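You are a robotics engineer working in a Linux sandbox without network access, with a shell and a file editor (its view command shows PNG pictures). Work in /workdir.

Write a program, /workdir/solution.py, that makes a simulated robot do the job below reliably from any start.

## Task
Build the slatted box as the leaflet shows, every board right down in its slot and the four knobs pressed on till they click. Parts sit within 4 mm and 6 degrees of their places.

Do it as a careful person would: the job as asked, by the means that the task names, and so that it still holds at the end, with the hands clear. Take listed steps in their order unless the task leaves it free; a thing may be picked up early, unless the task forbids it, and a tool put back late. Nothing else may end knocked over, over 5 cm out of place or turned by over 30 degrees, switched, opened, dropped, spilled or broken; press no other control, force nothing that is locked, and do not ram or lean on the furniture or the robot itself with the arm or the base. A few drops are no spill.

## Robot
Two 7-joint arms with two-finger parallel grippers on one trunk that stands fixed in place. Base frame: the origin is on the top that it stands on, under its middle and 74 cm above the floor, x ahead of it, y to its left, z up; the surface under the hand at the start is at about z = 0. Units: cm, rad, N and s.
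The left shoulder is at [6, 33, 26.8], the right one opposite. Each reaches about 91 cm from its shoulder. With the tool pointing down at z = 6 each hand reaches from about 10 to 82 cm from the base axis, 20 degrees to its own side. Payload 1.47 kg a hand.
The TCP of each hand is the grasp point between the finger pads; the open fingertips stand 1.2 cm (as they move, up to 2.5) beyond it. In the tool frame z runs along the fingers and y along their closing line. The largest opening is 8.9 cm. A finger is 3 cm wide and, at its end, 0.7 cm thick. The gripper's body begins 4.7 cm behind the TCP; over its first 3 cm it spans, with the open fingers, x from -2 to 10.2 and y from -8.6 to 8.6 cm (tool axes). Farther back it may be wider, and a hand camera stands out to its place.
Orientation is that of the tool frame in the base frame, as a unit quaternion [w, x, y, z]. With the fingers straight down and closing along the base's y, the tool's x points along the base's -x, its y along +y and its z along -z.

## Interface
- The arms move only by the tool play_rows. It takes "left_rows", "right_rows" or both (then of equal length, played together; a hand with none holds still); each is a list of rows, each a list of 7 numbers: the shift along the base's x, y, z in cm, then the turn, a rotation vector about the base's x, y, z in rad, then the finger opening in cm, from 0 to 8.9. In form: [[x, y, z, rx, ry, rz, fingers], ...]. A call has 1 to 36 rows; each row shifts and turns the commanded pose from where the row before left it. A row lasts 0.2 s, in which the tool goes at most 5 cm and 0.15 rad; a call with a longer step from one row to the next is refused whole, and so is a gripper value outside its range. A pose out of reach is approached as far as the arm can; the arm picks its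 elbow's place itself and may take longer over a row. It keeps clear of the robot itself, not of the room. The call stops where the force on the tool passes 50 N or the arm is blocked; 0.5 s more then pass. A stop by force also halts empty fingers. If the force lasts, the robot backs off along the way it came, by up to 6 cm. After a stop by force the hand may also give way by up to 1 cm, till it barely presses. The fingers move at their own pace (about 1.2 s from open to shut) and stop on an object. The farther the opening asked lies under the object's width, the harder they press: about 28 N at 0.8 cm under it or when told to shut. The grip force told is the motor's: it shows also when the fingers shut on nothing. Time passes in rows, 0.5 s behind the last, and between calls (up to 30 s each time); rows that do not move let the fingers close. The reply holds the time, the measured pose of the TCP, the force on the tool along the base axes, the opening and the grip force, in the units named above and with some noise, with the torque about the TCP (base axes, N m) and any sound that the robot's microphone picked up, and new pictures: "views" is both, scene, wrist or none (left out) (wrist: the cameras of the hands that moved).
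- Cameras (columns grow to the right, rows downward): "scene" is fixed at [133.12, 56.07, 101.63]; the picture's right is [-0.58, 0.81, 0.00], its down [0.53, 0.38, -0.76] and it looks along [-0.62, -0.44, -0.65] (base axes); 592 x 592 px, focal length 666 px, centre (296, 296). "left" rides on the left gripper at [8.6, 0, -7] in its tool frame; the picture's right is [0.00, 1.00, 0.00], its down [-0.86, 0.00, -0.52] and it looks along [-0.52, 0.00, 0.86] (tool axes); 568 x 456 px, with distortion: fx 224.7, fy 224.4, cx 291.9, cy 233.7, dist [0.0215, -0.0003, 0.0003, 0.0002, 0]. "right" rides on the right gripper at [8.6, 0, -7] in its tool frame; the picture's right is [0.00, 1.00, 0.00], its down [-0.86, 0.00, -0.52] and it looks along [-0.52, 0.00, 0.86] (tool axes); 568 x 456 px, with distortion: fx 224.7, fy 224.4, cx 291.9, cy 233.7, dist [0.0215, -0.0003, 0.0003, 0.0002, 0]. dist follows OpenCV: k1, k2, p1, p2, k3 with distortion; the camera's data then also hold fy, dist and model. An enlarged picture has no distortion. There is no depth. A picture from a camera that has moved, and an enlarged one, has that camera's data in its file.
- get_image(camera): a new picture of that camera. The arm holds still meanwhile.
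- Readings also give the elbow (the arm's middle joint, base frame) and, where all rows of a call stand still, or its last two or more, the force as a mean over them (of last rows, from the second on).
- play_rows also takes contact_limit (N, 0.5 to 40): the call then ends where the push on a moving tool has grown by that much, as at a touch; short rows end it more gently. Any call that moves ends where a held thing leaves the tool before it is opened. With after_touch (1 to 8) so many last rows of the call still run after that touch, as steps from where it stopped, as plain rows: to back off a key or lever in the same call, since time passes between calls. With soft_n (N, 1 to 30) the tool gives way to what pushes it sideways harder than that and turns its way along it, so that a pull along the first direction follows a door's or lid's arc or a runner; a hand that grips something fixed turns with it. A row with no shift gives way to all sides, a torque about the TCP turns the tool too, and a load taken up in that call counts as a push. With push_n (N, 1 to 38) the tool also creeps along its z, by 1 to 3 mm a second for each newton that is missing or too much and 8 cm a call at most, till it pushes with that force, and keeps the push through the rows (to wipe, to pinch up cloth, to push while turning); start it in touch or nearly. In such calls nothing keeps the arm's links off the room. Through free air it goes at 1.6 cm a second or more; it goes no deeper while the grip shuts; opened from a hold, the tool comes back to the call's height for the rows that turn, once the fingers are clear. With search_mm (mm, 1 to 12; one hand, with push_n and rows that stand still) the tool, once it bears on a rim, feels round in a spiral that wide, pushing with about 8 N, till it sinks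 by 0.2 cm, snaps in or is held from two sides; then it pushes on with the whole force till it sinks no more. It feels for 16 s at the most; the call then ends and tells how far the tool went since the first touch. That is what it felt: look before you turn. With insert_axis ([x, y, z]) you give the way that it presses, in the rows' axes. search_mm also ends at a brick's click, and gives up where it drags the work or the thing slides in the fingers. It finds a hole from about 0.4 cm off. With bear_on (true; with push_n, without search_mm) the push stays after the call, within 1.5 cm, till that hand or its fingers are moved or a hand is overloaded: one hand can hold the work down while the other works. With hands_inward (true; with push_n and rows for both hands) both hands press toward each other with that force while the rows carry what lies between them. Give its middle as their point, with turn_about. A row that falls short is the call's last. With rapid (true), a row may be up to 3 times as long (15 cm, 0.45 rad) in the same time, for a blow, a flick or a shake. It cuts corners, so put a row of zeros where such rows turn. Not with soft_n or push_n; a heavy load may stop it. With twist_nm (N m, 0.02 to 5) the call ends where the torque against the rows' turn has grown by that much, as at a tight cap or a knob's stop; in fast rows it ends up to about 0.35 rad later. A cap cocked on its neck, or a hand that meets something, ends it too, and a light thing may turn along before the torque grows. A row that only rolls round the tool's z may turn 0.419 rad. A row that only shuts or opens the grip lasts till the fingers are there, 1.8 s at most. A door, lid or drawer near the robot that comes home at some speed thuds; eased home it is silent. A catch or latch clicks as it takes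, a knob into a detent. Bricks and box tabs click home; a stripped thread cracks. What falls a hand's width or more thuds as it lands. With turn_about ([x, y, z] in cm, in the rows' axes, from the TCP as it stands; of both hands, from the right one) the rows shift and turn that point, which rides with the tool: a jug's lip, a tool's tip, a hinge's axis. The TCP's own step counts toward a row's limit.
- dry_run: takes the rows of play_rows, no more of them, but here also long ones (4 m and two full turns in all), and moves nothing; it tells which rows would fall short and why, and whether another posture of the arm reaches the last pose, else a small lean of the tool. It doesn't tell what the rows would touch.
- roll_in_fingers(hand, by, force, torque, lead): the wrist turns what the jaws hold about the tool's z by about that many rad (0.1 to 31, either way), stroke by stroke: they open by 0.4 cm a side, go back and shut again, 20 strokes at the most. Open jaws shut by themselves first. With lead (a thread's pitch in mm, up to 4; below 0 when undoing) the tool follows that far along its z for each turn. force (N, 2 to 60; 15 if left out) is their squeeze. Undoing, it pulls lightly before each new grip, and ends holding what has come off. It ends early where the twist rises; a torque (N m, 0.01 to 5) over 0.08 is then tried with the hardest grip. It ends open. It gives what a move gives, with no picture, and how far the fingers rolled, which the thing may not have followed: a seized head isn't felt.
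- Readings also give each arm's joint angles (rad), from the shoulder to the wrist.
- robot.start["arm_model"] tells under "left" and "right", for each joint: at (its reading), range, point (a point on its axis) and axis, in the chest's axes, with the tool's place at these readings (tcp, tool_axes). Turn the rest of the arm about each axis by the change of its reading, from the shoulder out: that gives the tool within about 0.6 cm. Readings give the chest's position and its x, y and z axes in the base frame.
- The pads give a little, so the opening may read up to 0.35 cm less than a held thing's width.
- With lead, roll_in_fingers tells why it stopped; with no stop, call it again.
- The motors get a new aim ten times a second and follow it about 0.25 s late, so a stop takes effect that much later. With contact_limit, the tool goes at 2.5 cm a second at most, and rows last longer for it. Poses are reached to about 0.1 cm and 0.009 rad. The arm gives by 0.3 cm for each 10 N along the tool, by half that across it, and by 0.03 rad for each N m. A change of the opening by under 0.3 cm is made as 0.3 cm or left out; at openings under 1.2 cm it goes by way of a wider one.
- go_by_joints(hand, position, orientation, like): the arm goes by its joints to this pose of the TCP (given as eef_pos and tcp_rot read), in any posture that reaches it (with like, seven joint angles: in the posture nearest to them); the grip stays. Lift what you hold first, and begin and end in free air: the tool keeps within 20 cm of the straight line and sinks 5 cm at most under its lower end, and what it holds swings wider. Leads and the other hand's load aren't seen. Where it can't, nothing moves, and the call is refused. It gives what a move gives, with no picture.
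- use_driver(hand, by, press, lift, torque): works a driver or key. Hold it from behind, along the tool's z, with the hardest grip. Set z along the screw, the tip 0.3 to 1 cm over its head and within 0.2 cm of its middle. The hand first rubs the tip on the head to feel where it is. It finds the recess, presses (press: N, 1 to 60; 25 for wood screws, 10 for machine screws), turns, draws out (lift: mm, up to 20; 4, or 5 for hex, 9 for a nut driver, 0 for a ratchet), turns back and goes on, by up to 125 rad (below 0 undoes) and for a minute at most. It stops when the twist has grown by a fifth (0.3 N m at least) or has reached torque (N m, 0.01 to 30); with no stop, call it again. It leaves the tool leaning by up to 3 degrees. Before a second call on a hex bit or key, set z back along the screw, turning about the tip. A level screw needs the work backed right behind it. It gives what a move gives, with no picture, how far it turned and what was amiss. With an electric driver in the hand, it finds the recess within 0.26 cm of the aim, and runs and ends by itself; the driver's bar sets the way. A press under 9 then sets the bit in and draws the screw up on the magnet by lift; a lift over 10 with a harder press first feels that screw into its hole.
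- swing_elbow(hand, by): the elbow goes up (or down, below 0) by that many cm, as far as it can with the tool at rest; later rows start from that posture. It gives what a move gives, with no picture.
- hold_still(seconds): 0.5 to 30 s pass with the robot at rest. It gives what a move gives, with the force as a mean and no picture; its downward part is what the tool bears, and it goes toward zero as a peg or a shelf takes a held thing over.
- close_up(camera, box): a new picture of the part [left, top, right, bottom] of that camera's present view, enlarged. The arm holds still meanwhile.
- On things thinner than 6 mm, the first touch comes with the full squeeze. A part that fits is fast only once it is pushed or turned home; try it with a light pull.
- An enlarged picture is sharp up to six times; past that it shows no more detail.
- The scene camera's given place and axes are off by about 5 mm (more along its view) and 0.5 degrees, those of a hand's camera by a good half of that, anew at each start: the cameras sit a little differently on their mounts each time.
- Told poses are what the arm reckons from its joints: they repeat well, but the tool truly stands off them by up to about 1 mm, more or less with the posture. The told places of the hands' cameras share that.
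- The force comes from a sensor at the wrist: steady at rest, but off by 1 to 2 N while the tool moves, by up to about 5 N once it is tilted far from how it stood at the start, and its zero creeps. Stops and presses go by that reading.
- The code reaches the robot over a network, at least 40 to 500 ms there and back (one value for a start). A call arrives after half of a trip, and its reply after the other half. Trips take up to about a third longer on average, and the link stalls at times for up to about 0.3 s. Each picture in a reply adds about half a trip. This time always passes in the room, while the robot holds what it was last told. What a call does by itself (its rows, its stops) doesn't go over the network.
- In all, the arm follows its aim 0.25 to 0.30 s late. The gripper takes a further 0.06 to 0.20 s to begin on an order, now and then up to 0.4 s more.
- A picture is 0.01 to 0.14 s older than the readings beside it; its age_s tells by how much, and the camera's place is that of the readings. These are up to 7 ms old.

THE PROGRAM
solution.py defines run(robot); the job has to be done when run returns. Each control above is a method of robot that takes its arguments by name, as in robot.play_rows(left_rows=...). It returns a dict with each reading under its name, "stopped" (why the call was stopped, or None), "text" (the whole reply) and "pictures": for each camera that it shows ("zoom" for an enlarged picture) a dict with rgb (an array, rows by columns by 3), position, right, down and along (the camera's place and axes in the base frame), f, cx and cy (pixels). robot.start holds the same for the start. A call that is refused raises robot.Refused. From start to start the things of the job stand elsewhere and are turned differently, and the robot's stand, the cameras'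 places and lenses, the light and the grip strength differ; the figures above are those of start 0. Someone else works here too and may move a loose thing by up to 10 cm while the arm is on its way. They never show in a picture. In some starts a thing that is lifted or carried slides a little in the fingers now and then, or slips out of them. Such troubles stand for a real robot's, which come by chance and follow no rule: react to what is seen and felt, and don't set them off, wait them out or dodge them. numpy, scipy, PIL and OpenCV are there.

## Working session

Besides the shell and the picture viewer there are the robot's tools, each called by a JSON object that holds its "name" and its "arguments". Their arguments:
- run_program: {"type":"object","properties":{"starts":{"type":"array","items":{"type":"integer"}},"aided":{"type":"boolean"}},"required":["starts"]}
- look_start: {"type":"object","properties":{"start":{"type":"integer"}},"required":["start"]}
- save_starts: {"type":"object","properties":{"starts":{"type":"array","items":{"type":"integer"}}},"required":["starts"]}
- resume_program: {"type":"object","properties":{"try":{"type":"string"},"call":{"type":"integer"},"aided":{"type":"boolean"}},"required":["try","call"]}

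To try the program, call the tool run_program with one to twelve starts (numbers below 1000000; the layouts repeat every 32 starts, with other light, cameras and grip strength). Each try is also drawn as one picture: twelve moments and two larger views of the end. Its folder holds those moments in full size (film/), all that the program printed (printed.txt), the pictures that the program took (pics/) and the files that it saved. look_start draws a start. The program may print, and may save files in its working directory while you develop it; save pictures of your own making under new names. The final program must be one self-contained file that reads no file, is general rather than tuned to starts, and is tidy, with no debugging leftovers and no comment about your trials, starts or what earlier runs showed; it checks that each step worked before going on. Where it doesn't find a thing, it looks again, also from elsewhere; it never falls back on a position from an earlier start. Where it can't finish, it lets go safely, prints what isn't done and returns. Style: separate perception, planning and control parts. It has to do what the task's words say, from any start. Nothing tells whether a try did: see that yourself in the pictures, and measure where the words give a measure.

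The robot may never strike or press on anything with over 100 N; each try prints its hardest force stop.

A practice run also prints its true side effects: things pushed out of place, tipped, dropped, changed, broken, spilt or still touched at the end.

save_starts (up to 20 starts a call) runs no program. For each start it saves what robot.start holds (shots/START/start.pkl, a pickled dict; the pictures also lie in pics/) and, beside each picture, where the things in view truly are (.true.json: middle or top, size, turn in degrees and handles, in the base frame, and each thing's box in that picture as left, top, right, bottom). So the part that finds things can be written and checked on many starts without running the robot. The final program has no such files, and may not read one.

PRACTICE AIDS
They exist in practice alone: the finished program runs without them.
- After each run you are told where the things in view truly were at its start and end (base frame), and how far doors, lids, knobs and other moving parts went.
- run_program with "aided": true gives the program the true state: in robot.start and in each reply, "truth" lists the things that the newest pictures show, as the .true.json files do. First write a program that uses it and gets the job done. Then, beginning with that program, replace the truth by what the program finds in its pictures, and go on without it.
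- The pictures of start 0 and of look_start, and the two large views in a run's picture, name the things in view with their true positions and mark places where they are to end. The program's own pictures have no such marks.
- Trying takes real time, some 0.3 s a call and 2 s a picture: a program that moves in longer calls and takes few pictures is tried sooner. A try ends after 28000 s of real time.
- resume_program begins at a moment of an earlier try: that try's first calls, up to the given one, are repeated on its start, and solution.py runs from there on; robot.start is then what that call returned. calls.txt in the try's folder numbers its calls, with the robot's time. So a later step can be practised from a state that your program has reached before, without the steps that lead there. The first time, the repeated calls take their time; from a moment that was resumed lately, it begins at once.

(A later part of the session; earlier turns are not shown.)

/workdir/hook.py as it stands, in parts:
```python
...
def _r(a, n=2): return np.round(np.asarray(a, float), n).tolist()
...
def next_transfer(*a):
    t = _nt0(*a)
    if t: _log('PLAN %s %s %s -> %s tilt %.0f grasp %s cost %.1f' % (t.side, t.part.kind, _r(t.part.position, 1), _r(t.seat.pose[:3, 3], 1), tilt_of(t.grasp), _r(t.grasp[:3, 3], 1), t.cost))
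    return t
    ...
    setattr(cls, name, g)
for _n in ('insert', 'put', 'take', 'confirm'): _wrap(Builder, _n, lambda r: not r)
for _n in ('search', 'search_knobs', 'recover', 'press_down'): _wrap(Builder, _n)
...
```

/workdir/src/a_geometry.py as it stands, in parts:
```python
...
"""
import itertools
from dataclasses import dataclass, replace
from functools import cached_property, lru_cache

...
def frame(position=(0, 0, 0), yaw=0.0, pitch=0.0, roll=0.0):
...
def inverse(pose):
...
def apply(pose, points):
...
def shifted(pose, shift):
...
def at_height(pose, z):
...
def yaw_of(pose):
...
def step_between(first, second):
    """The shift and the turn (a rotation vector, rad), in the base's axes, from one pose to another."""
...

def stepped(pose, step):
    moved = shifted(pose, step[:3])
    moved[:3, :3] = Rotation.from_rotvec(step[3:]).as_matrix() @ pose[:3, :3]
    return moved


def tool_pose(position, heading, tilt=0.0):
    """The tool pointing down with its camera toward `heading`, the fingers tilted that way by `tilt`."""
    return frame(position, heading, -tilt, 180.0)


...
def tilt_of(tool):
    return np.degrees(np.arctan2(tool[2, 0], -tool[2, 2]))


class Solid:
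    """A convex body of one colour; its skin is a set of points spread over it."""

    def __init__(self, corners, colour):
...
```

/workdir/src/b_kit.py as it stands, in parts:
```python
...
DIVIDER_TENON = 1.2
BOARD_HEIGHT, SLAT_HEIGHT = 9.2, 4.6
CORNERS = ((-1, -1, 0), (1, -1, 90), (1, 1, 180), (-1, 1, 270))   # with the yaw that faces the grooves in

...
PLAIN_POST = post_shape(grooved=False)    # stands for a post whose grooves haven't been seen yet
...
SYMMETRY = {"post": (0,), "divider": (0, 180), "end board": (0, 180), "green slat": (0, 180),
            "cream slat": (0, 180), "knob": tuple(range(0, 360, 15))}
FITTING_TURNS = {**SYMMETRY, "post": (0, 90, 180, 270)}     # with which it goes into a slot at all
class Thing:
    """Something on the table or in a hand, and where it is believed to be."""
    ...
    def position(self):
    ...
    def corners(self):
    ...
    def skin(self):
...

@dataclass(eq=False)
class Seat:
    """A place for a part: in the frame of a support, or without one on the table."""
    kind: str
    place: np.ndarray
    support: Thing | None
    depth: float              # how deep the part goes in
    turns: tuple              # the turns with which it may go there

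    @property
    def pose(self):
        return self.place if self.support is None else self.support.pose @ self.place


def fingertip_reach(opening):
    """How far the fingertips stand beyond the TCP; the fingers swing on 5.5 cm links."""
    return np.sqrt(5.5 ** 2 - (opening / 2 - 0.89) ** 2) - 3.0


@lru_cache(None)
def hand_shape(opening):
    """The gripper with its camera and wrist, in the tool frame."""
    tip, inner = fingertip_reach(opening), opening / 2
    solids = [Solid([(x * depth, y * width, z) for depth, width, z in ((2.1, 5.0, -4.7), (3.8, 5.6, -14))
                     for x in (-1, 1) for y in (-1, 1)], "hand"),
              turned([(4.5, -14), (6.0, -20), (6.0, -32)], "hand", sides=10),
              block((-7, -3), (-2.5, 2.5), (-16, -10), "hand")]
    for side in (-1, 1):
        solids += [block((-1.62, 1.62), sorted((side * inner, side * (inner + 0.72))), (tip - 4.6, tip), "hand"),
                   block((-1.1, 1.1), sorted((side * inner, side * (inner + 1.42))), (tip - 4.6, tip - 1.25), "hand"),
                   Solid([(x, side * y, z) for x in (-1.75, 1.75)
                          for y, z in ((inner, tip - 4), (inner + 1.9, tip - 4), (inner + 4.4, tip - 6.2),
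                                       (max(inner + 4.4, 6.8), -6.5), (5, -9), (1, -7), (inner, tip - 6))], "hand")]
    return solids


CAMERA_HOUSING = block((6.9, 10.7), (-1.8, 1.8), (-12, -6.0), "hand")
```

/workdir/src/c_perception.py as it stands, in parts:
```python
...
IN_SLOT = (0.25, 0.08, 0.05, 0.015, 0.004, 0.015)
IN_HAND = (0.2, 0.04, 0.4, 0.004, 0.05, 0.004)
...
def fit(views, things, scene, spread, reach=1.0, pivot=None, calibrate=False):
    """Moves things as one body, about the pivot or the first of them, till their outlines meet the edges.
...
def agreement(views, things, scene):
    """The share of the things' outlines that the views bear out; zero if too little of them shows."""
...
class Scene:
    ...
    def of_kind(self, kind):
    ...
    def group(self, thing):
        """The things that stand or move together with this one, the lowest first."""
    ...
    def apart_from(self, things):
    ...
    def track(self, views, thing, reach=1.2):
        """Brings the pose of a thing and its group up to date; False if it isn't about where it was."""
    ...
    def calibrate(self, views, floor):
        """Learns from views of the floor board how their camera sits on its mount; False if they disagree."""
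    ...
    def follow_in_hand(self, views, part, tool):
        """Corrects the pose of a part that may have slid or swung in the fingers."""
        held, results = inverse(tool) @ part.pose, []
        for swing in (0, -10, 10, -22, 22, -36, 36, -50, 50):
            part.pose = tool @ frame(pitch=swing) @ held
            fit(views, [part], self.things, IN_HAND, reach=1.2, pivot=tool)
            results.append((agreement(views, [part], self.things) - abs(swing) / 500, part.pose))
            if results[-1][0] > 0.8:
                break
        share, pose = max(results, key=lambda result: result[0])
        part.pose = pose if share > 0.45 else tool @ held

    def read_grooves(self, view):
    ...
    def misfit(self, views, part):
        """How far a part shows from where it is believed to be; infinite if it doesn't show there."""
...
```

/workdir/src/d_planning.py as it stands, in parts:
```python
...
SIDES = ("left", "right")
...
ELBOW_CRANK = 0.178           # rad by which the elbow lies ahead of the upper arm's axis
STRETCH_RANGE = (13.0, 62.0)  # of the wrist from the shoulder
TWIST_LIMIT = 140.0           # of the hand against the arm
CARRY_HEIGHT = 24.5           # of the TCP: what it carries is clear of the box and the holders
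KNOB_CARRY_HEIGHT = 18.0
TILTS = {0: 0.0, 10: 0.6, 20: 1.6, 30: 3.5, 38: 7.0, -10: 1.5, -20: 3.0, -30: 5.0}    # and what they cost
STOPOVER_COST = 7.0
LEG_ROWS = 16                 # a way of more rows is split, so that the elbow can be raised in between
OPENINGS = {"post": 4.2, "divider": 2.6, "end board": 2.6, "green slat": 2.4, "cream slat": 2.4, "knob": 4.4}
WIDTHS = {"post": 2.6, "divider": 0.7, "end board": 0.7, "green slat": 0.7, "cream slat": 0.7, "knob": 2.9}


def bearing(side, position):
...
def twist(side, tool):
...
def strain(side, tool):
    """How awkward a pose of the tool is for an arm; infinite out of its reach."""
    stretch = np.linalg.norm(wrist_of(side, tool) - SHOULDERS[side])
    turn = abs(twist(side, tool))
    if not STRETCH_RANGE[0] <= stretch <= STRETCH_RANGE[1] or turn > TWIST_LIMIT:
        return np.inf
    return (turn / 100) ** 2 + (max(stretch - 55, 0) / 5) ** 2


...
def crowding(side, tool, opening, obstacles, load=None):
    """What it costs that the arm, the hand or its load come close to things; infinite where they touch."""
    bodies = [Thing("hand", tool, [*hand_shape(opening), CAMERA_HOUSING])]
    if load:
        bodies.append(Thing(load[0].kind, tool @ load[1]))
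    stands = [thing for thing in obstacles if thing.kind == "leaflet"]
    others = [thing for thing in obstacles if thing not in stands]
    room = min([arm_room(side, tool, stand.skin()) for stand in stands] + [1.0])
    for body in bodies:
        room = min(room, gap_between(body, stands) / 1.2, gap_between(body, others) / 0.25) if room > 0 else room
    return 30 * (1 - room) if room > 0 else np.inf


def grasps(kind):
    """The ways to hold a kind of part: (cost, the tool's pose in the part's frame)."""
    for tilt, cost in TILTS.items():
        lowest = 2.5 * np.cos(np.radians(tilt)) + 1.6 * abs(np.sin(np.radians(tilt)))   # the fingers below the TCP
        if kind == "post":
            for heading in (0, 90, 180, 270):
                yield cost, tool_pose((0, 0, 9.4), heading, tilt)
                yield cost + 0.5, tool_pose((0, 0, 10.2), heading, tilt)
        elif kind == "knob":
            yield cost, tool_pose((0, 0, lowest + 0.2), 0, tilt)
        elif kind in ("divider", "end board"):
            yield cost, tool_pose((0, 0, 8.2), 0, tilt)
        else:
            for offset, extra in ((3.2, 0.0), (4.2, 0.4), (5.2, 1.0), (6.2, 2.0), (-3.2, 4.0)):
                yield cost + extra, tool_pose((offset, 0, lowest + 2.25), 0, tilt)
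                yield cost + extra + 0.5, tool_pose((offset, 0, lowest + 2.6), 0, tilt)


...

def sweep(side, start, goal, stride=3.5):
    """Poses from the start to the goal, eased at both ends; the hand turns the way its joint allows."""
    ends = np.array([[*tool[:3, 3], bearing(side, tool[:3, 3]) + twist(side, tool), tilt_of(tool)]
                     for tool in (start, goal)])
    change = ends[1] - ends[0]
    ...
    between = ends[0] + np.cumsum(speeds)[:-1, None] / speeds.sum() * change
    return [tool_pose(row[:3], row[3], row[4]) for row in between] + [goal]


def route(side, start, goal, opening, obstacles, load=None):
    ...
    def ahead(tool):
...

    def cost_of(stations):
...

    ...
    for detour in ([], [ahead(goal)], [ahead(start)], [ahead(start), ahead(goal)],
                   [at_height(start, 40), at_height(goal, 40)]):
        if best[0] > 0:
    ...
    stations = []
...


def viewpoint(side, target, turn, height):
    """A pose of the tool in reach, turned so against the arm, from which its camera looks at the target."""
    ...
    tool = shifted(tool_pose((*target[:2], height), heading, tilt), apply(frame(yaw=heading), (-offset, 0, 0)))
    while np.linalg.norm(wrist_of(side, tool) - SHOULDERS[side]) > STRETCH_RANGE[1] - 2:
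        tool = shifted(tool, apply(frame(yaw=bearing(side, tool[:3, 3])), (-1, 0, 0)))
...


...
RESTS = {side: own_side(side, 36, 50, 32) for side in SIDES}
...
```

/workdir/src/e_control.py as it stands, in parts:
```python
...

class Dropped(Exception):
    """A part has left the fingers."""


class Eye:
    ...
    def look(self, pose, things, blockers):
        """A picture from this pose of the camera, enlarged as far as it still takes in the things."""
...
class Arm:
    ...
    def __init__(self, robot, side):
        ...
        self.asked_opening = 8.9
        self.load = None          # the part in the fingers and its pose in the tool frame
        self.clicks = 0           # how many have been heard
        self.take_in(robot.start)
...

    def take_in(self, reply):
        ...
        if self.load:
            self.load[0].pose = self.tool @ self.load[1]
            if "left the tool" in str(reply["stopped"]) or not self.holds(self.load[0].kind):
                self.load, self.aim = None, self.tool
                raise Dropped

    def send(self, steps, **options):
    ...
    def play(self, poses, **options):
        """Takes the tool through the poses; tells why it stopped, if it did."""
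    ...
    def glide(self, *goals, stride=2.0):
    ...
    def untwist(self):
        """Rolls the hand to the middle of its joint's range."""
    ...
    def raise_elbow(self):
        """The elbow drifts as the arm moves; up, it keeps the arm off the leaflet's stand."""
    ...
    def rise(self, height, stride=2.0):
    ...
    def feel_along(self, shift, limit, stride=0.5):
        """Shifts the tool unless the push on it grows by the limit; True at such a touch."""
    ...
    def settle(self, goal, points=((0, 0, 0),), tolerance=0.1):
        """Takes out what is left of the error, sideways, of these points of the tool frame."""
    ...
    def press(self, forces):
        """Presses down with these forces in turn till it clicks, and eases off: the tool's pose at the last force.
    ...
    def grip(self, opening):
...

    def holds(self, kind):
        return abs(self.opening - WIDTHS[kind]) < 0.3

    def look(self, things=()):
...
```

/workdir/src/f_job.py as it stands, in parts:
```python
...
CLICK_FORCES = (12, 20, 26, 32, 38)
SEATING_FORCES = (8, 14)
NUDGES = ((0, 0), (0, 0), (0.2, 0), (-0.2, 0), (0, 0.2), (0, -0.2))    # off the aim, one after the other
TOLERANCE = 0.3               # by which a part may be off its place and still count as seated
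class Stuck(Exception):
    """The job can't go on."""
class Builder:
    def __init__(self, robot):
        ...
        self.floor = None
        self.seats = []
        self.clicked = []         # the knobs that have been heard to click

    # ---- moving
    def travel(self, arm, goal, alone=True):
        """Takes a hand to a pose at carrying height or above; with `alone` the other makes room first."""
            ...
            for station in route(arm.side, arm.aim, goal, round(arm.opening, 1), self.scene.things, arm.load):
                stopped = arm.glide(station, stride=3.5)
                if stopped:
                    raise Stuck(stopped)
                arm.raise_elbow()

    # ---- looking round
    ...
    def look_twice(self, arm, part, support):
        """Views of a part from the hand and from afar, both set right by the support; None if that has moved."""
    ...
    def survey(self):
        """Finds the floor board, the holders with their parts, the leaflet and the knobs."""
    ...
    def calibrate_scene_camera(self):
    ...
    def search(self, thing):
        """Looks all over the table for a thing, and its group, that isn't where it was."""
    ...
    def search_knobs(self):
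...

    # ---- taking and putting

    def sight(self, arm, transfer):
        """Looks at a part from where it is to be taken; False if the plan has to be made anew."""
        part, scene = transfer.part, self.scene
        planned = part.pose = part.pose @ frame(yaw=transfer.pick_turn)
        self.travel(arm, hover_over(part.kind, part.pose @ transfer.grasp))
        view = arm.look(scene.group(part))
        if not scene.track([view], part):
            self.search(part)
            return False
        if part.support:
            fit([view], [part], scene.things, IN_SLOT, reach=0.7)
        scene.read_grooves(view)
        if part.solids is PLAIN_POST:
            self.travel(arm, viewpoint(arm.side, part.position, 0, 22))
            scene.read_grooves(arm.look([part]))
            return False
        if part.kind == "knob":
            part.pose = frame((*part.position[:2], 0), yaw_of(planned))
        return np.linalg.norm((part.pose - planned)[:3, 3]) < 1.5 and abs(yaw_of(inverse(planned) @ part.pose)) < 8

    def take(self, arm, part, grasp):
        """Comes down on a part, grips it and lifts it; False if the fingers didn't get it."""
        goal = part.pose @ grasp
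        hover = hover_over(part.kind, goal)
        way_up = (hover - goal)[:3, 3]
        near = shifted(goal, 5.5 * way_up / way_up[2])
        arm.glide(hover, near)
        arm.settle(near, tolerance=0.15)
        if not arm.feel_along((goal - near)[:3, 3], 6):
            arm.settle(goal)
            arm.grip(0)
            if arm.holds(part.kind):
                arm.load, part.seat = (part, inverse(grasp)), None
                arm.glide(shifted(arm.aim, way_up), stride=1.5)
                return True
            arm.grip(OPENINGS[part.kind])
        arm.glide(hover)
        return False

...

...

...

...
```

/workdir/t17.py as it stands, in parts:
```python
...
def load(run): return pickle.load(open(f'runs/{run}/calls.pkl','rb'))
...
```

```bash
cd /workdir && rm -rf src_v17 && cp -r src src_v17 && python - <<'EOF'
import re
def sub(path, old, new, count=1):
    s = open(path).read()
    assert old in s, (path, old)
    open(path, 'w').write(s.replace(old, new) if count == 0 else s.replace(old, new, count))

# geometry: roll
sub('src/a_geometry.py', '''def tool_pose(position, heading, tilt=0.0):
    """The tool pointing down with its camera toward `heading`, the fingers tilted that way by `tilt`."""
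    return frame(position, heading, -tilt, 180.0)
''', '''def tool_pose(position, heading, tilt=0.0, roll=0.0):
    """The tool pointing down with its camera toward `heading`, the fingers tilted that way and rolled across it."""
    return frame(position, heading, roll=roll) @ frame(pitch=-tilt, roll=180.0)
''')
sub('src/a_geometry.py', '''    return np.degrees(np.arctan2(tool[2, 0], -tool[2, 2]))
''', '''    return np.degrees(np.arctan2(tool[2, 0], -tool[2, 2]))


def roll_of(tool):
    return np.degrees(np.arcsin(np.clip(-tool[2, 1], -1, 1)))
''')
sub('src/a_geometry.py', '''def stepped(pose, step):''', '''def is_near(first, second, distance, angle):
    step = step_between(first, second)
    return np.linalg.norm(step[:3]) < distance and np.degrees(np.linalg.norm(step[3:])) < angle


def stepped(pose, step):''')

sub('src/b_kit.py', '''    turns: tuple              # the turns with which it may go there
''', '''    turns: tuple              # the turns with which it may go there
    misses: int = 0           # how often a part hasn't gone in
''')

sub('src/c_perception.py', '''        for swing in (0, -10, 10, -22, 22, -36, 36, -50, 50):
            part.pose = tool @ frame(pitch=swing) @ held
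            fit(views, [part], self.things, IN_HAND, reach=1.2, pivot=tool)
            results.append((agreement(views, [part], self.things) - abs(swing) / 500, part.pose))
            if results[-1][0] > 0.8:
                break
        share, pose = max(results, key=lambda result: result[0])
        part.pose = pose if share > 0.45 else tool @ held
''', '''        for swing in (0,) if part.kind == "knob" else (0, -10, 10, -22, 22, -36, 36, -50, 50):
            part.pose = tool @ frame(pitch=swing) @ held
            fit(views, [part], self.things, IN_HAND, reach=1.2, pivot=tool)
            results.append((agreement(views, [part], self.things) - 0.1 * bool(swing), part.pose))
            if results[-1][0] > 0.75:
                break
        share, pose = max(results, key=lambda result: result[0])
        part.pose = pose if share > 0.35 else tool @ held
''')

p = 'src/d_planning.py'
sub(p, '''STRETCH_RANGE = (13.0, 62.0)  # of the wrist from the shoulder
TWIST_LIMIT = 140.0           # of the hand against the arm
''', '''STRETCH_RANGE = (13.0, 63.0)  # of the wrist from the shoulder
TWIST_LIMIT = 146.0           # of the hand against the arm
''')
sub(p, '''OPENINGS = {"post": 4.2, "divider": 2.6, "end board": 2.6, "green slat": 2.4, "cream slat": 2.4, "knob": 4.4}
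WIDTHS = {"post": 2.6, "divider": 0.7, "end board": 0.7, "green slat": 0.7, "cream slat": 0.7, "knob": 2.9}
''', '')
sub(p, '''    return (turn / 100) ** 2 + (max(stretch - 55, 0) / 5) ** 2
''', '''    near_limits = 20 * max(stretch + 1.3 - STRETCH_RANGE[1], 0) + 2 * max(turn + 7 - TWIST_LIMIT, 0)
    return (turn / 100) ** 2 + (max(stretch - 55, 0) / 5) ** 2 + near_limits
''')
s = open(p).read()
a, b = s.index('def grasps(kind):'), s.index('def sweep(')
s = s[:a] + '''@dataclass
class Grasp:
    """A way to hold a part."""
    cost: float
    pose: np.ndarray          # of the tool, in the part's frame
    width: float              # of the part between the fingers

    @property
    def opening(self):
        return round(self.width + 1.6, 1)


def grasps(kind):
    """The ways to hold a kind of part for putting it in its place."""
    for tilt, cost in TILTS.items():
        lowest = 2.5 * np.cos(np.radians(tilt)) + 1.6 * abs(np.sin(np.radians(tilt)))   # the fingers below the TCP
        if kind == "post":
            for heading in (0, 90, 180, 270):
                yield Grasp(cost, tool_pose((0, 0, 9.4), heading, tilt), 2.6)
                yield Grasp(cost + 0.5, tool_pose((0, 0, 10.2), heading, tilt), 2.6)
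        elif kind == "knob":
            yield Grasp(cost, tool_pose((0, 0, lowest + 0.2), 0, tilt), 2.9)
        elif kind in ("divider", "end board"):
            yield Grasp(cost, tool_pose((0, 0, 8.2), 0, tilt), THICKNESS)
        else:
            for offset, extra in ((3.2, 0.0), (4.2, 0.4), (5.2, 1.0), (6.2, 2.0), (-3.2, 4.0)):
                yield Grasp(cost + extra, tool_pose((offset, 0, lowest + 2.25), 0, tilt), THICKNESS)
                yield Grasp(cost + extra + 0.5, tool_pose((offset, 0, lowest + 2.6), 0, tilt), THICKNESS)


def carry_height(kind):
    return KNOB_CARRY_HEIGHT if kind == "knob" else CARRY_HEIGHT


def hover_over(kind, tool):
    """Where the tool comes down from to this pose: the steepest way between the fingers, to a knob along itself."""
    way = tool[:3, 2] if kind == "knob" and tool[2, 3] < 5 else (0, 0, 1) - tool[2, 1] * tool[:3, 1]
    return shifted(tool, way / way[2] * (carry_height(kind) - tool[2, 3]))


def best_turn(side, kind, grasp, pose, turns, obstacles):
    """The best of the turns of a part at this pose for the hand to come down on it: (cost, turn)."""
    tools = {turn: pose @ frame(yaw=turn) @ grasp.pose for turn in turns}
    ways = {turn: (tool, hover_over(kind, tool)) for turn, tool in tools.items()}
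    best = (np.inf, 0)
    for effort, turn in sorted((max(strain(side, tool) for tool in way), turn) for turn, way in ways.items()):
        cost = effort
        for tool in np.linspace(*ways[turn], 5):
            if cost < best[0]:
                cost = max(cost, effort + crowding(side, tool, grasp.opening, obstacles))
        best = min(best, (cost, turn))
    return best


@dataclass
class Transfer:
    """One hand's taking of a part to a seat; the part is first turned as its symmetry allows."""
    cost: float
    side: str
    part: Thing
    seat: Seat
    grasp: Grasp
    pick_turn: float


def best_transfer(things, parts, seat):
    """The easiest way to bring one of the parts to the seat with one hand; None if there is none."""
    best = None
    for side, grasp in itertools.product(SIDES, sorted(grasps(seat.kind), key=lambda way: way.cost)):
        cost, limit = grasp.cost, best.cost if best else np.inf
        if cost < limit:
            others = [thing for thing in things if thing not in parts]
            cost += best_turn(side, seat.kind, grasp, seat.pose, seat.turns, others)[0]
        for part in parts if cost < limit else ():
            others = [thing for thing in things if thing is not part]
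            extra, turn = best_turn(side, part.kind, grasp, part.pose, SYMMETRY[part.kind], others)
            if cost + extra < limit:
                best, limit = Transfer(cost + extra, side, part, seat, grasp, turn), cost + extra
    return best


def bare_spots(things):
    """Places on the table with nothing near them, the roomiest first."""
    spots = np.array([(x, y, 0.0) for x in (36, 44, 52, 60) for y in range(-24, 25, 6)])
    rooms = cdist(spots[:, :2], np.vstack([thing.skin() for thing in things])[:, :2]).min(1)
    return [frame(spots[i]) for i in np.argsort(-rooms) if rooms[i] > 4.5]


def stopovers(things, kind, free_seats):
    """Where a part may be put down, to be taken on with another grasp or hand."""
    if kind == "knob":
        return [Seat(kind, spot, None, 0.0, SYMMETRY[kind]) for spot in bare_spots(things)]
    return [Seat(kind, seat.place, seat.support, seat.depth, FITTING_TURNS[kind]) for seat in free_seats]


def plan_for_seat(things, parts, seat, other_seats):
    """The first transfer on the way to filling the seat, and the cost of the whole way."""
    direct = best_transfer(things, parts, seat)
    best = (direct.cost if direct else np.inf, direct)
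    if best[0] < STOPOVER_COST:
        return best
    for stop in stopovers(things, seat.kind, other_seats):
        waiting = Thing(seat.kind, stop.pose, seat=stop)
        second = best_transfer([*things, waiting], [waiting], seat)
        first = second and STOPOVER_COST + second.cost < best[0] and best_transfer(things, parts, stop)
        if first and STOPOVER_COST + first.cost + second.cost < best[0]:
            best = (STOPOVER_COST + first.cost + second.cost, first)
    return best


def next_transfer(things, parts, free_seats, free_slots):
    """What to do next with the parts of one kind: the hardest seat comes first, while others can be stopovers."""
    plans = [plan_for_seat(things, parts, seat, [other for other in free_seats + free_slots if other is not seat])
             for seat in free_seats]
    plans = [plan for plan in plans if plan[1]]
    return max(plans, key=lambda plan: plan[0])[1] if plans else None


''' + s[b:]
open(p, 'w').write(s)
sub(p, '''    ends = np.array([[*tool[:3, 3], bearing(side, tool[:3, 3]) + twist(side, tool), tilt_of(tool)]
                     for tool in (start, goal)])''', '''    ends = np.array([[*tool[:3, 3], bearing(side, tool[:3, 3]) + twist(side, tool), tilt_of(tool), roll_of(tool)]
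                     for tool in (start, goal)])''')
sub(p, 'tool_pose(row[:3], row[3], row[4])', 'tool_pose(row[:3], *row[3:])')
sub(p, 'STRETCH_RANGE[1] - 2:', 'STRETCH_RANGE[1] - 3:')
sub(p, '''[at_height(start, 40), at_height(goal, 40)]''', '''[at_height(start, HIGH_WAY), at_height(goal, HIGH_WAY)]''')
sub(p, '''KNOB_CARRY_HEIGHT = 18.0
''', '''KNOB_CARRY_HEIGHT = 18.0
HIGH_WAY = 40.0               # a height of the TCP that is clear of everything
''')
sub('src/b_kit.py', '''BOARD_HEIGHT, SLAT_HEIGHT = 9.2, 4.6
''', '''BOARD_HEIGHT, SLAT_HEIGHT, THICKNESS = 9.2, 4.6, 0.7
''')

p = 'src/e_control.py'
sub(p, '''class Dropped(Exception):
    """A part has left the fingers."""
''', '''class Astray(Exception):
    """A part has left the fingers, or isn't where it was put."""
''')
sub(p, '''        self.load = None          # the part in the fingers and its pose in the tool frame
''', '''        self.load = None          # the part in the fingers and how it is held
''')
sub(p, '''            self.load[0].pose = self.tool @ self.load[1]
            if "left the tool" in str(reply["stopped"]) or not self.holds(self.load[0].kind):
                self.load, self.aim = None, self.tool
                raise Dropped
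''', '''            part, grasp = self.load
            part.pose = self.tool @ inverse(grasp.pose)
            if "left the tool" in str(reply["stopped"]) or not self.holds(grasp):
                self.load, self.aim = None, self.tool
                raise Astray
''')
sub(p, '''    def holds(self, kind):
        return abs(self.opening - WIDTHS[kind]) < 0.3
''', '''    def release(self):
        grasp, self.load = self.load[1], None
        self.grip(grasp.opening)

    def holds(self, grasp):
        return abs(self.opening - grasp.width) < 0.3
''')
sub('src/d_planning.py', 'Thing(load[0].kind, tool @ load[1])', 'Thing(load[0].kind, tool @ inverse(load[1].pose))')

p = 'src/f_job.py'
sub(p, '''        self.seats = []
        self.clicked = []         # the knobs that have been heard to click
''', '''        self.seats = []           # the places in the box
        self.slots = []           # the places in the holders
''')
sub(p, '''                stopped = arm.glide(station, stride=3.5)
                if stopped:
                    raise Stuck(stopped)
                arm.raise_elbow()
''', '''                stopped = arm.glide(station, stride=3.5)
                arm.raise_elbow()
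                if stopped and arm.glide(at_height(arm.aim, HIGH_WAY), at_height(station, HIGH_WAY), station):
                    raise Stuck(f"the {arm.side} arm is blocked")
''')
s = open(p).read()
a = s.index('    # ---- taking and putting')
s = s[:a] + '''    # ---- taking and putting

    def sight(self, arm, transfer):
        """Looks at a part from where it is to be taken; False if the plan has to be made anew."""
        part, scene = transfer.part, self.scene
        planned = part.pose = part.pose @ frame(yaw=transfer.pick_turn)
        arm.asked_opening = transfer.grasp.opening
        self.travel(arm, hover_over(part.kind, part.pose @ transfer.grasp.pose))
        view = arm.look(scene.group(part))
        if not scene.track([view], part):
            self.search(part)
            return False
        if part.support:
            fit([view], [part], scene.things, IN_SLOT, reach=0.7)
        scene.read_grooves(view)
        if part.solids is PLAIN_POST:
            self.travel(arm, viewpoint(arm.side, part.position, 0, 22))
            scene.read_grooves(arm.look([part]))
            return False
        if part.kind == "knob":
            part.pose = frame((*part.position[:2], 0), yaw_of(planned))
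        return is_near(part.pose, planned, 1.5, 8)

    def take(self, arm, part, grasp):
        """Comes down on a part, grips it and lifts it."""
        goal = part.pose @ grasp.pose
        hover = hover_over(part.kind, goal)
        way_up = (hover - goal)[:3, 3]
        near = shifted(goal, 5.5 * way_up / way_up[2])
        arm.glide(hover, near)
        arm.settle(near, tolerance=0.15)
        if not arm.feel_along((goal - near)[:3, 3], 6):
            arm.settle(goal)
            arm.grip(0)
            if arm.holds(grasp):
                arm.load, part.seat = (part, grasp), None
                arm.glide(shifted(arm.aim, way_up), stride=1.5)
                return
            arm.grip(grasp.opening)
        arm.glide(hover)
        raise Astray

    def take_aim(self, arm, seat, turn):
        """Looks at the part in the hand and at its seat: the tool's pose with the part seated.

        None if the seat isn't where it was.
        """
        part, grasp = arm.load
        views = self.look_twice(arm, part, seat.support)
        if views is None:
            return None
        self.scene.follow_in_hand(views, part, arm.tool)
        arm.load = (part, replace(grasp, pose=inverse(part.pose) @ arm.tool))
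        return seat.pose @ frame(yaw=turn) @ arm.load[1].pose

    def insert(self, arm, seat, goal):
        """Lowers the part in the hand into its seat; True if it is felt to stand at the bottom."""
        part = arm.load[0]
        above = shifted(goal, (0, 0, seat.depth + 0.7))
        arm.glide(above, stride=1.5)
        foot = part.corners()
        arm.settle(above, apply(inverse(arm.tool), foot[foot[:, 2] < foot[:, 2].min() + 0.5]))
        for limit in (7, 11):
            heights = [arm.aim[2, 3] - goal[2, 3]]
            while heights[-1] > -1.4:
                heights.append(heights[-1] - (0.5 if 1.0 < heights[-1] < seat.depth - 0.8 else 0.2))
            touched = arm.play([shifted(arm.aim, (0, 0, height - heights[0])) for height in heights[1:]],
                               contact_limit=limit)
            short = arm.tool[2, 3] - goal[2, 3]
            if short < 0.4 or not seat.support:
                break
        return bool(touched) and (abs(short) < 0.4 or not seat.support)

    def put(self, arm, seat, grasp):
        """Brings the part in the hand to a seat and lets it go there; False if it doesn't get in."""
        part, others = arm.load[0], self.scene.apart_from([arm.load[0]])
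        for _ in range(1 if part.kind == "knob" else 3):
            cost, turn = best_turn(arm.side, part.kind, grasp, seat.pose, seat.turns, others)
            if cost == np.inf:
                return False
            self.travel(arm, hover_over(part.kind, seat.pose @ frame(yaw=turn) @ grasp.pose))
            goal = self.take_aim(arm, seat, turn)
            if goal is None:
                self.search(seat.support)
                continue
            if (not is_near(arm.load[1].pose, grasp.pose, 0.6, 4)
                    and best_turn(arm.side, part.kind, arm.load[1], seat.pose, [turn], others)[0] == np.inf):
                if seat.support is self.floor:
                    return False
                goal = seat.pose @ frame(yaw=turn) @ grasp.pose      # the slot levels a part that has swung
                arm.glide(at_height(goal, arm.aim[2, 3]))
            elif seat.support and arm.aim[2, 3] > goal[2, 3] + seat.depth + 4:
                arm.glide(shifted(goal, (0, 0, seat.depth + 2.5)))
                goal = self.take_aim(arm, seat, turn)
            nudge = seat.pose[:3, :2] @ NUDGES[seat.misses % len(NUDGES)]
            if goal is not None and self.insert(arm, seat, shifted(goal, nudge)):
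                arm.release()
                part.pose, part.seat = seat.pose @ frame(yaw=turn), seat
                arm.rise(max(carry_height(part.kind) - arm.aim[2, 3], 4))
                return True
            seat.misses += 1
            arm.rise(carry_height(part.kind) - arm.aim[2, 3])
        return False

    def press_down(self, arm, part, forces):
        """Presses on the middle of a part's top with the shut fingertips: by how much the top is then too high."""
        back, opening, top = arm.aim, arm.asked_opening, (*part.position[:2], part.corners()[:, 2].max())
        tip = (-np.clip(tilt_of(back) / 12, -1.3, 1.3), 0, fingertip_reach(0))
        above = shifted(back, top - apply(back, tip) + (0, 0, 1.5))
        arm.grip(0)
        arm.glide(above)
        arm.settle(above)
        touched = arm.feel_along((0, 0, -2.8), 5, stride=0.25)
        lowest = apply(arm.press(forces) if touched else arm.tool, tip)
        arm.asked_opening = opening
        arm.glide(shifted(arm.aim, (0, 0, 1)), back)
        if not touched:
            raise Astray
        return lowest[2] - top[2]

    def confirm(self, arm, part):
        """Makes sure that a part that has just been let go is right down in its place; False if it isn't."""
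        if part.kind == "knob":
            clicks = arm.clicks
            for _ in range(2):
                height = self.press_down(arm, part, CLICK_FORCES)
                if arm.clicks > clicks:
                    return True
            return height < TOLERANCE
        views = self.look_twice(arm, part, part.support)
        return (views and self.scene.misfit(views, part) < TOLERANCE
                or self.press_down(arm, part, SEATING_FORCES) < TOLERANCE)

    def recover(self, arm, part, pose, seat):
        """Finds a part that has gone astray."""
        part.pose, part.seat = pose, seat
        arm.glide(at_height(arm.aim, max(arm.aim[2, 3], 26)))
        if part.kind == "knob":
            return self.search_knobs()
        for turn in (-60, 60):
            self.travel(arm, viewpoint(arm.side, part.position, turn, 24))
            if self.scene.misfit([arm.look()], part) < 1:
                return
        raise Stuck(f"a {part.kind} has fallen")

    def carry_out(self, transfer):
        arm, part = self.arms[transfer.side], transfer.part
        if not self.sight(arm, transfer):
            return
        pose, home = part.pose, part.seat
        try:
            self.take(arm, part, transfer.grasp)
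            way_back = [home or Seat(part.kind, pose, None, 0.0, SYMMETRY[part.kind])]
            way_back += stopovers(self.scene.things, part.kind, self.vacant(self.slots, part.kind))
            if not any(self.put(arm, seat, transfer.grasp) for seat in (transfer.seat, *way_back)):
                raise Stuck(f"a {part.kind} goes neither into its place nor back")
            if part.seat in self.seats and not self.confirm(arm, part):
                raise Astray
        except Astray:
            self.recover(arm, part, pose, home)

    # ---- the steps

    def vacant(self, seats, kind):
        """Those of the seats for this kind of part in which nothing stands."""
        taken = [part.position for part in self.scene.of_kind(kind) if part.seat]
        return [seat for seat in seats if seat.kind == kind
                and all(np.linalg.norm(position - seat.pose[:3, 3]) > 1 for position in taken)]

    def still_to_do(self, kind):
        return sum(seat.kind == kind and all(thing.seat is not seat for thing in self.scene.things)
                   for seat in self.seats)

    def do_step(self, kind):
        for _ in range(6 * self.still_to_do(kind) + 4):
            parts = [part for part in self.scene.of_kind(kind) if part.seat not in self.seats]
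            transfer = next_transfer(self.scene.things, parts, self.vacant(self.seats, kind),
                                     self.vacant(self.slots, kind))
            if transfer:
                self.carry_out(transfer)
            elif kind == "knob" and not parts:
                self.search_knobs()
            else:
                raise Stuck(f"there is no way to bring a {kind} to its place")
            if not self.still_to_do(kind):
                return
        raise Stuck(f"too many attempts at a {kind}")

    def prepare(self):
        """Finds the kit and learns how the three cameras sit."""
        for arm in self.arms.values():
            arm.untwist()
        views = self.survey()
        self.floor = self.scene.of_kind("floor")[0]
        self.slots = [thing.seat for thing in self.scene.things if thing.seat]
        self.seats = [Seat(kind, place, self.floor, depth, SYMMETRY[kind])
                      for kind, depth, places in STEPS for place in places]
        for arm in reversed(self.arms.values()):
            self.calibrate(arm)
        for thing in self.scene.things:
            if thing is not self.floor and not thing.support:
                self.scene.track(views, thing)
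        self.calibrate_scene_camera()

    def inspect(self):
        """The parts of the finished box that don't show in their places."""
        views, box = [], self.scene.group(self.floor)
        for arm, turn in itertools.product(self.arms.values(), (-60, 60)):
            self.travel(arm, viewpoint(arm.side, self.floor.position, turn, 26))
            views.append(arm.look(box))
        self.scene.track(views, self.floor)
        return [part for part in box[1:] if self.scene.misfit(views, part) > 0.4]

    def build(self):
        self.prepare()
        for kind, _, _ in STEPS:
            self.do_step(kind)
        for part in self.inspect():
            print(f"Not sure that the {part.kind} at {part.position[:2].round()} is right in its place.")

    def withdraw(self):
        """Lays down what is still in a hand, and takes both hands away."""
        for arm in self.arms.values():
            with suppress(Astray):
                arm.rise(max(CARRY_HEIGHT - arm.aim[2, 3], 0))
                if arm.load:
                    spots = bare_spots(self.scene.apart_from([arm.load[0]]))
                    for spot in spots[:1]:
                        self.travel(arm, tool_pose((*spot[:2, 3], CARRY_HEIGHT), 0))
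                    arm.feel_along((0, 0, -CARRY_HEIGHT), 4)
                    arm.release()
            arm.rise(max(CARRY_HEIGHT - arm.aim[2, 3], 0))
        for arm in self.arms.values():
            self.travel(arm, RESTS[arm.side], alone=False)


def run(robot):
    builder = Builder(robot)
    try:
        builder.build()
    except (Stuck, robot.Refused) as reason:
        print(f"Can't go on: {reason}.")
        for kind, _, places in STEPS:
            left = builder.still_to_do(kind) if builder.seats else len(places)
            if left:
                print(f"Not done: {kind}, {left} of {len(places)}.")
    with suppress(Stuck, robot.Refused):
        builder.withdraw()
'''
open(p, 'w').write(s)
sub('src/a_geometry.py', 'import itertools\n', 'import itertools\nfrom contextlib import suppress\n')
sub('hook.py', "tilt_of(t.grasp), _r(t.grasp[:3, 3], 1)", "tilt_of(t.grasp.pose), _r(t.grasp.pose[:3, 3], 1)")
sub('hook.py', "('insert', 'put', 'take', 'confirm')", "('insert', 'put', 'confirm')")
EOF
python build.py hook.py && python -m pyflakes solution.py 2>/dev/null | head; cat tplan.py
```

```text
from dv import *
import sys
L=pickle.load(open('leaflets.pkl','rb'))
import glob,re
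for d in sorted(glob.glob('runs/0[1-9]*_start*/log.txt')):
    m=re.findall(r'fit leaflet.*at \[(.*?)\] (\S+)',open(d).read())
    if m: L[int(d.split('start')[1].split('/')[0])%32]=frame([float(v) for v in m[-1][0].split(',')],float(m[-1][1]))
for s in [int(a) for a in sys.argv[1:]]:
    W=stats.world(s)+[Thing('leaflet',L[s])]; fl=[t for t in W if t.kind=='floor'][0]; o='%2d'%s; [setattr(t,'seat',Seat(t.kind,t.pose,fl,1,(0,))) for t in W if t.kind!='knob']; t0=time.time()
    for kind,depth,places in STEPS:
        seats=[Seat(kind,p,fl,depth,SYMMETRY[kind]) for p in places]; o+=' |'
        for _ in range(9):
            parts=[t for t in W if t.kind==kind and t.seat not in seats]
            free=[q for q in seats if all(t.seat is not q for t in W)]
            if not free: break
            tr=next_transfer(W,parts,free)
            if not tr: o+=' FAIL'; break
            c,turn=best_turn(tr.side,kind,tr.grasp,tr.seat.pose,tr.seat.turns,[t for t in W if t is not tr.part])
            tr.part.pose=tr.seat.pose@frame(yaw=turn); tr.part.seat=tr.seat
            o+=' %s%d%s'%(tr.side[0],round(tilt_of(tr.grasp)),'' if tr.seat in seats else '*')
            if tr.cost>8: o+='(%.0f)'%tr.cost
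    print(o,'%.0fs'%(time.time()-t0),flush=True)
```

```bash
cd /workdir && sed -i 's/tr=next_transfer(W,parts,free)/tr=next_transfer(W,parts,[q for q in free if all(np.linalg.norm(p.position-q.pose[:3,3])>1 for p in parts)],[])/; s/tilt_of(tr.grasp)/tilt_of(tr.grasp.pose)/' tplan.py && (timeout 500 python tplan.py 0 1 2 3 4 5 6 7 8 9 10 11 12 13 14 15 > o1.txt & timeout 500 python tplan.py 16 17 18 19 20 21 22 23 24 25 26 27 28 29 30 > o2.txt; wait; cat o1.txt o2.txt)
```

```text
 0 | l20* r20 l20* r10 l20 l0 | l20 | r30 l10 | r10 r0 | r10 r0 | r10 r10 r0 r0 35s
 1 | l20 l0 l0 l0 | l0 | l10 l0 | r0 r0 | r0 r0 | r10 r0 r0 r0 25s
 2 | l20 l20 l0 l0 | l0 | r20 l0 | r0* l10 r10 | r0* l10 r0 | l20 l0 r0 r0 30s
 3 | r30 l20 l0 l0 | l10 | r20 l0 | r10 r0 | r10 r0 | l10 r10 r0 r-30 32s
 4 | l20 l10 l0 l0 | l0 | r10 l0 | r10 r0 | r10 r0 | l0 r0 r0 r0 34s
 5 | l20 l10 l0 l0 | l0 | r0 l0 | r0 r0 | r0 r0 | r0 r0 r0 l0 26s
 6 | l30 l20 l0 l0 | r10 | r10 l0 | r0 r0 | r0 r0 | r0 l10 r0 r-10 27s
 7 | l30 l20 l0 l0 | l0 | r30 l0 | r10 r0 | r10 r0 | r10 r0 r0 r0 23s
 8 | l0* r10 r30 l10 l0 | r0 | r0 r0 | r0 r0 | r0 r0 | r0 r0 r10 r-20 45s
 9 | l20 l10 l0 l0 | l0 | r0 l0 | r0 r0 | r0 r0 | r10 r0 r0 r0 21s
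10 | l20 l20 l0 l0 | l0 | l0* r20 l0 | r-20(9) r10(17) | r20 r10(12) | r10 l0 r0 r10 48s
11 | l0* r20 l0* r0 l0* r0 l0 | r10 | l10 r0 | r10 r0 | r10 r0 | r10 r0 r0 r0 39s
12 | l30 l10 l0 l0 | l0 | l20 l0 | r10 r10 | r10 r0 | r10 l10 r0 r0 27s
13 | r10 l10 l0 l0 | l0 | l20 l0 | r0 r0 | r0 r0 | l0 r0 r0 r0 26s
14 | l20 l0 l0 l0 | l0 | l10 l0 | r30 r20 | r20 r20 | l10 l0 r0 r0 22s
16 | l10 l0 l10 l0 | l0 | l0 l0 | r0 r0 | r0 r0 | r10 r0 r0 r0 28s
17 | l30 l20 l0 l0 | l10 | r10 l0 | r20 r0 | r20 r0 | r10 r10 r0 r0 33s
18 | r30 l20 l10 l0 | l10 | r20 l0 | r0 r0 | r0 r0 | r10 r10 r0 r0 28s
19 | l10* r20 l10* r0 l10 l0 | r10 | r10 l0 | r10 r0 | r10 r0 | r10 r0 r0 r0 40s
20 | l20 l20 l0 l0 | l0 | r30 l0 | r0 r0 | r20 r0 | l20 r0 r0 r-20 29s
21 | l10 l0 l0 l10 | l0 | l0 l0 | r10 r0 | r10 r0 | l0 l0 r0 r0 26s
22 | l10 l0 l0 l0 | l0 | l0 l0 | r10 r0 | r10 r0 | l10 r0 r0 r0 29s
23 | l10 l0 l0 l0 | l0 | l10 l0 | r0 r0 | r0 r0 | l0 r0 r0 r0 23s
24 | l0* r10 l0* r0 l0* r0 l0 | r20 | r10 l10 | r0 r10 | r0 r0 | r0 r0 r0 r0 36s
25 | l20 l0 l0 l0 | l0 | l10 l0 | r0 r0 | r20 r0 | r0 l0 r0 r0 29s
26 | r20 r20 l0 l0 | r10 | r0 l0 | r0 r0 | r0 r0 | r0 r0 r0 r0 18s
27 | l20 l10 l0 l0 | l0 | l10 l0 | r0 r0 | r0 r0 | l0 r0 r0 r0 24s
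28 | l20 l10 l0 l0 | l10 | l10 l0 | r10 r0 | r10 r0 | l10 r0 r0 r0 25s
29 | l0* r0 l0* r0 l0 l0 | l0(12) | l0* r10 l0 | r10 r0 | r10 r0 | r20 r0 r0 r0 91s
30 | l30 l20 l0 l0 | l10 | r10 l0 | r10 r0 | r0 r0 | r10 r0 r-10 l20 38s
```

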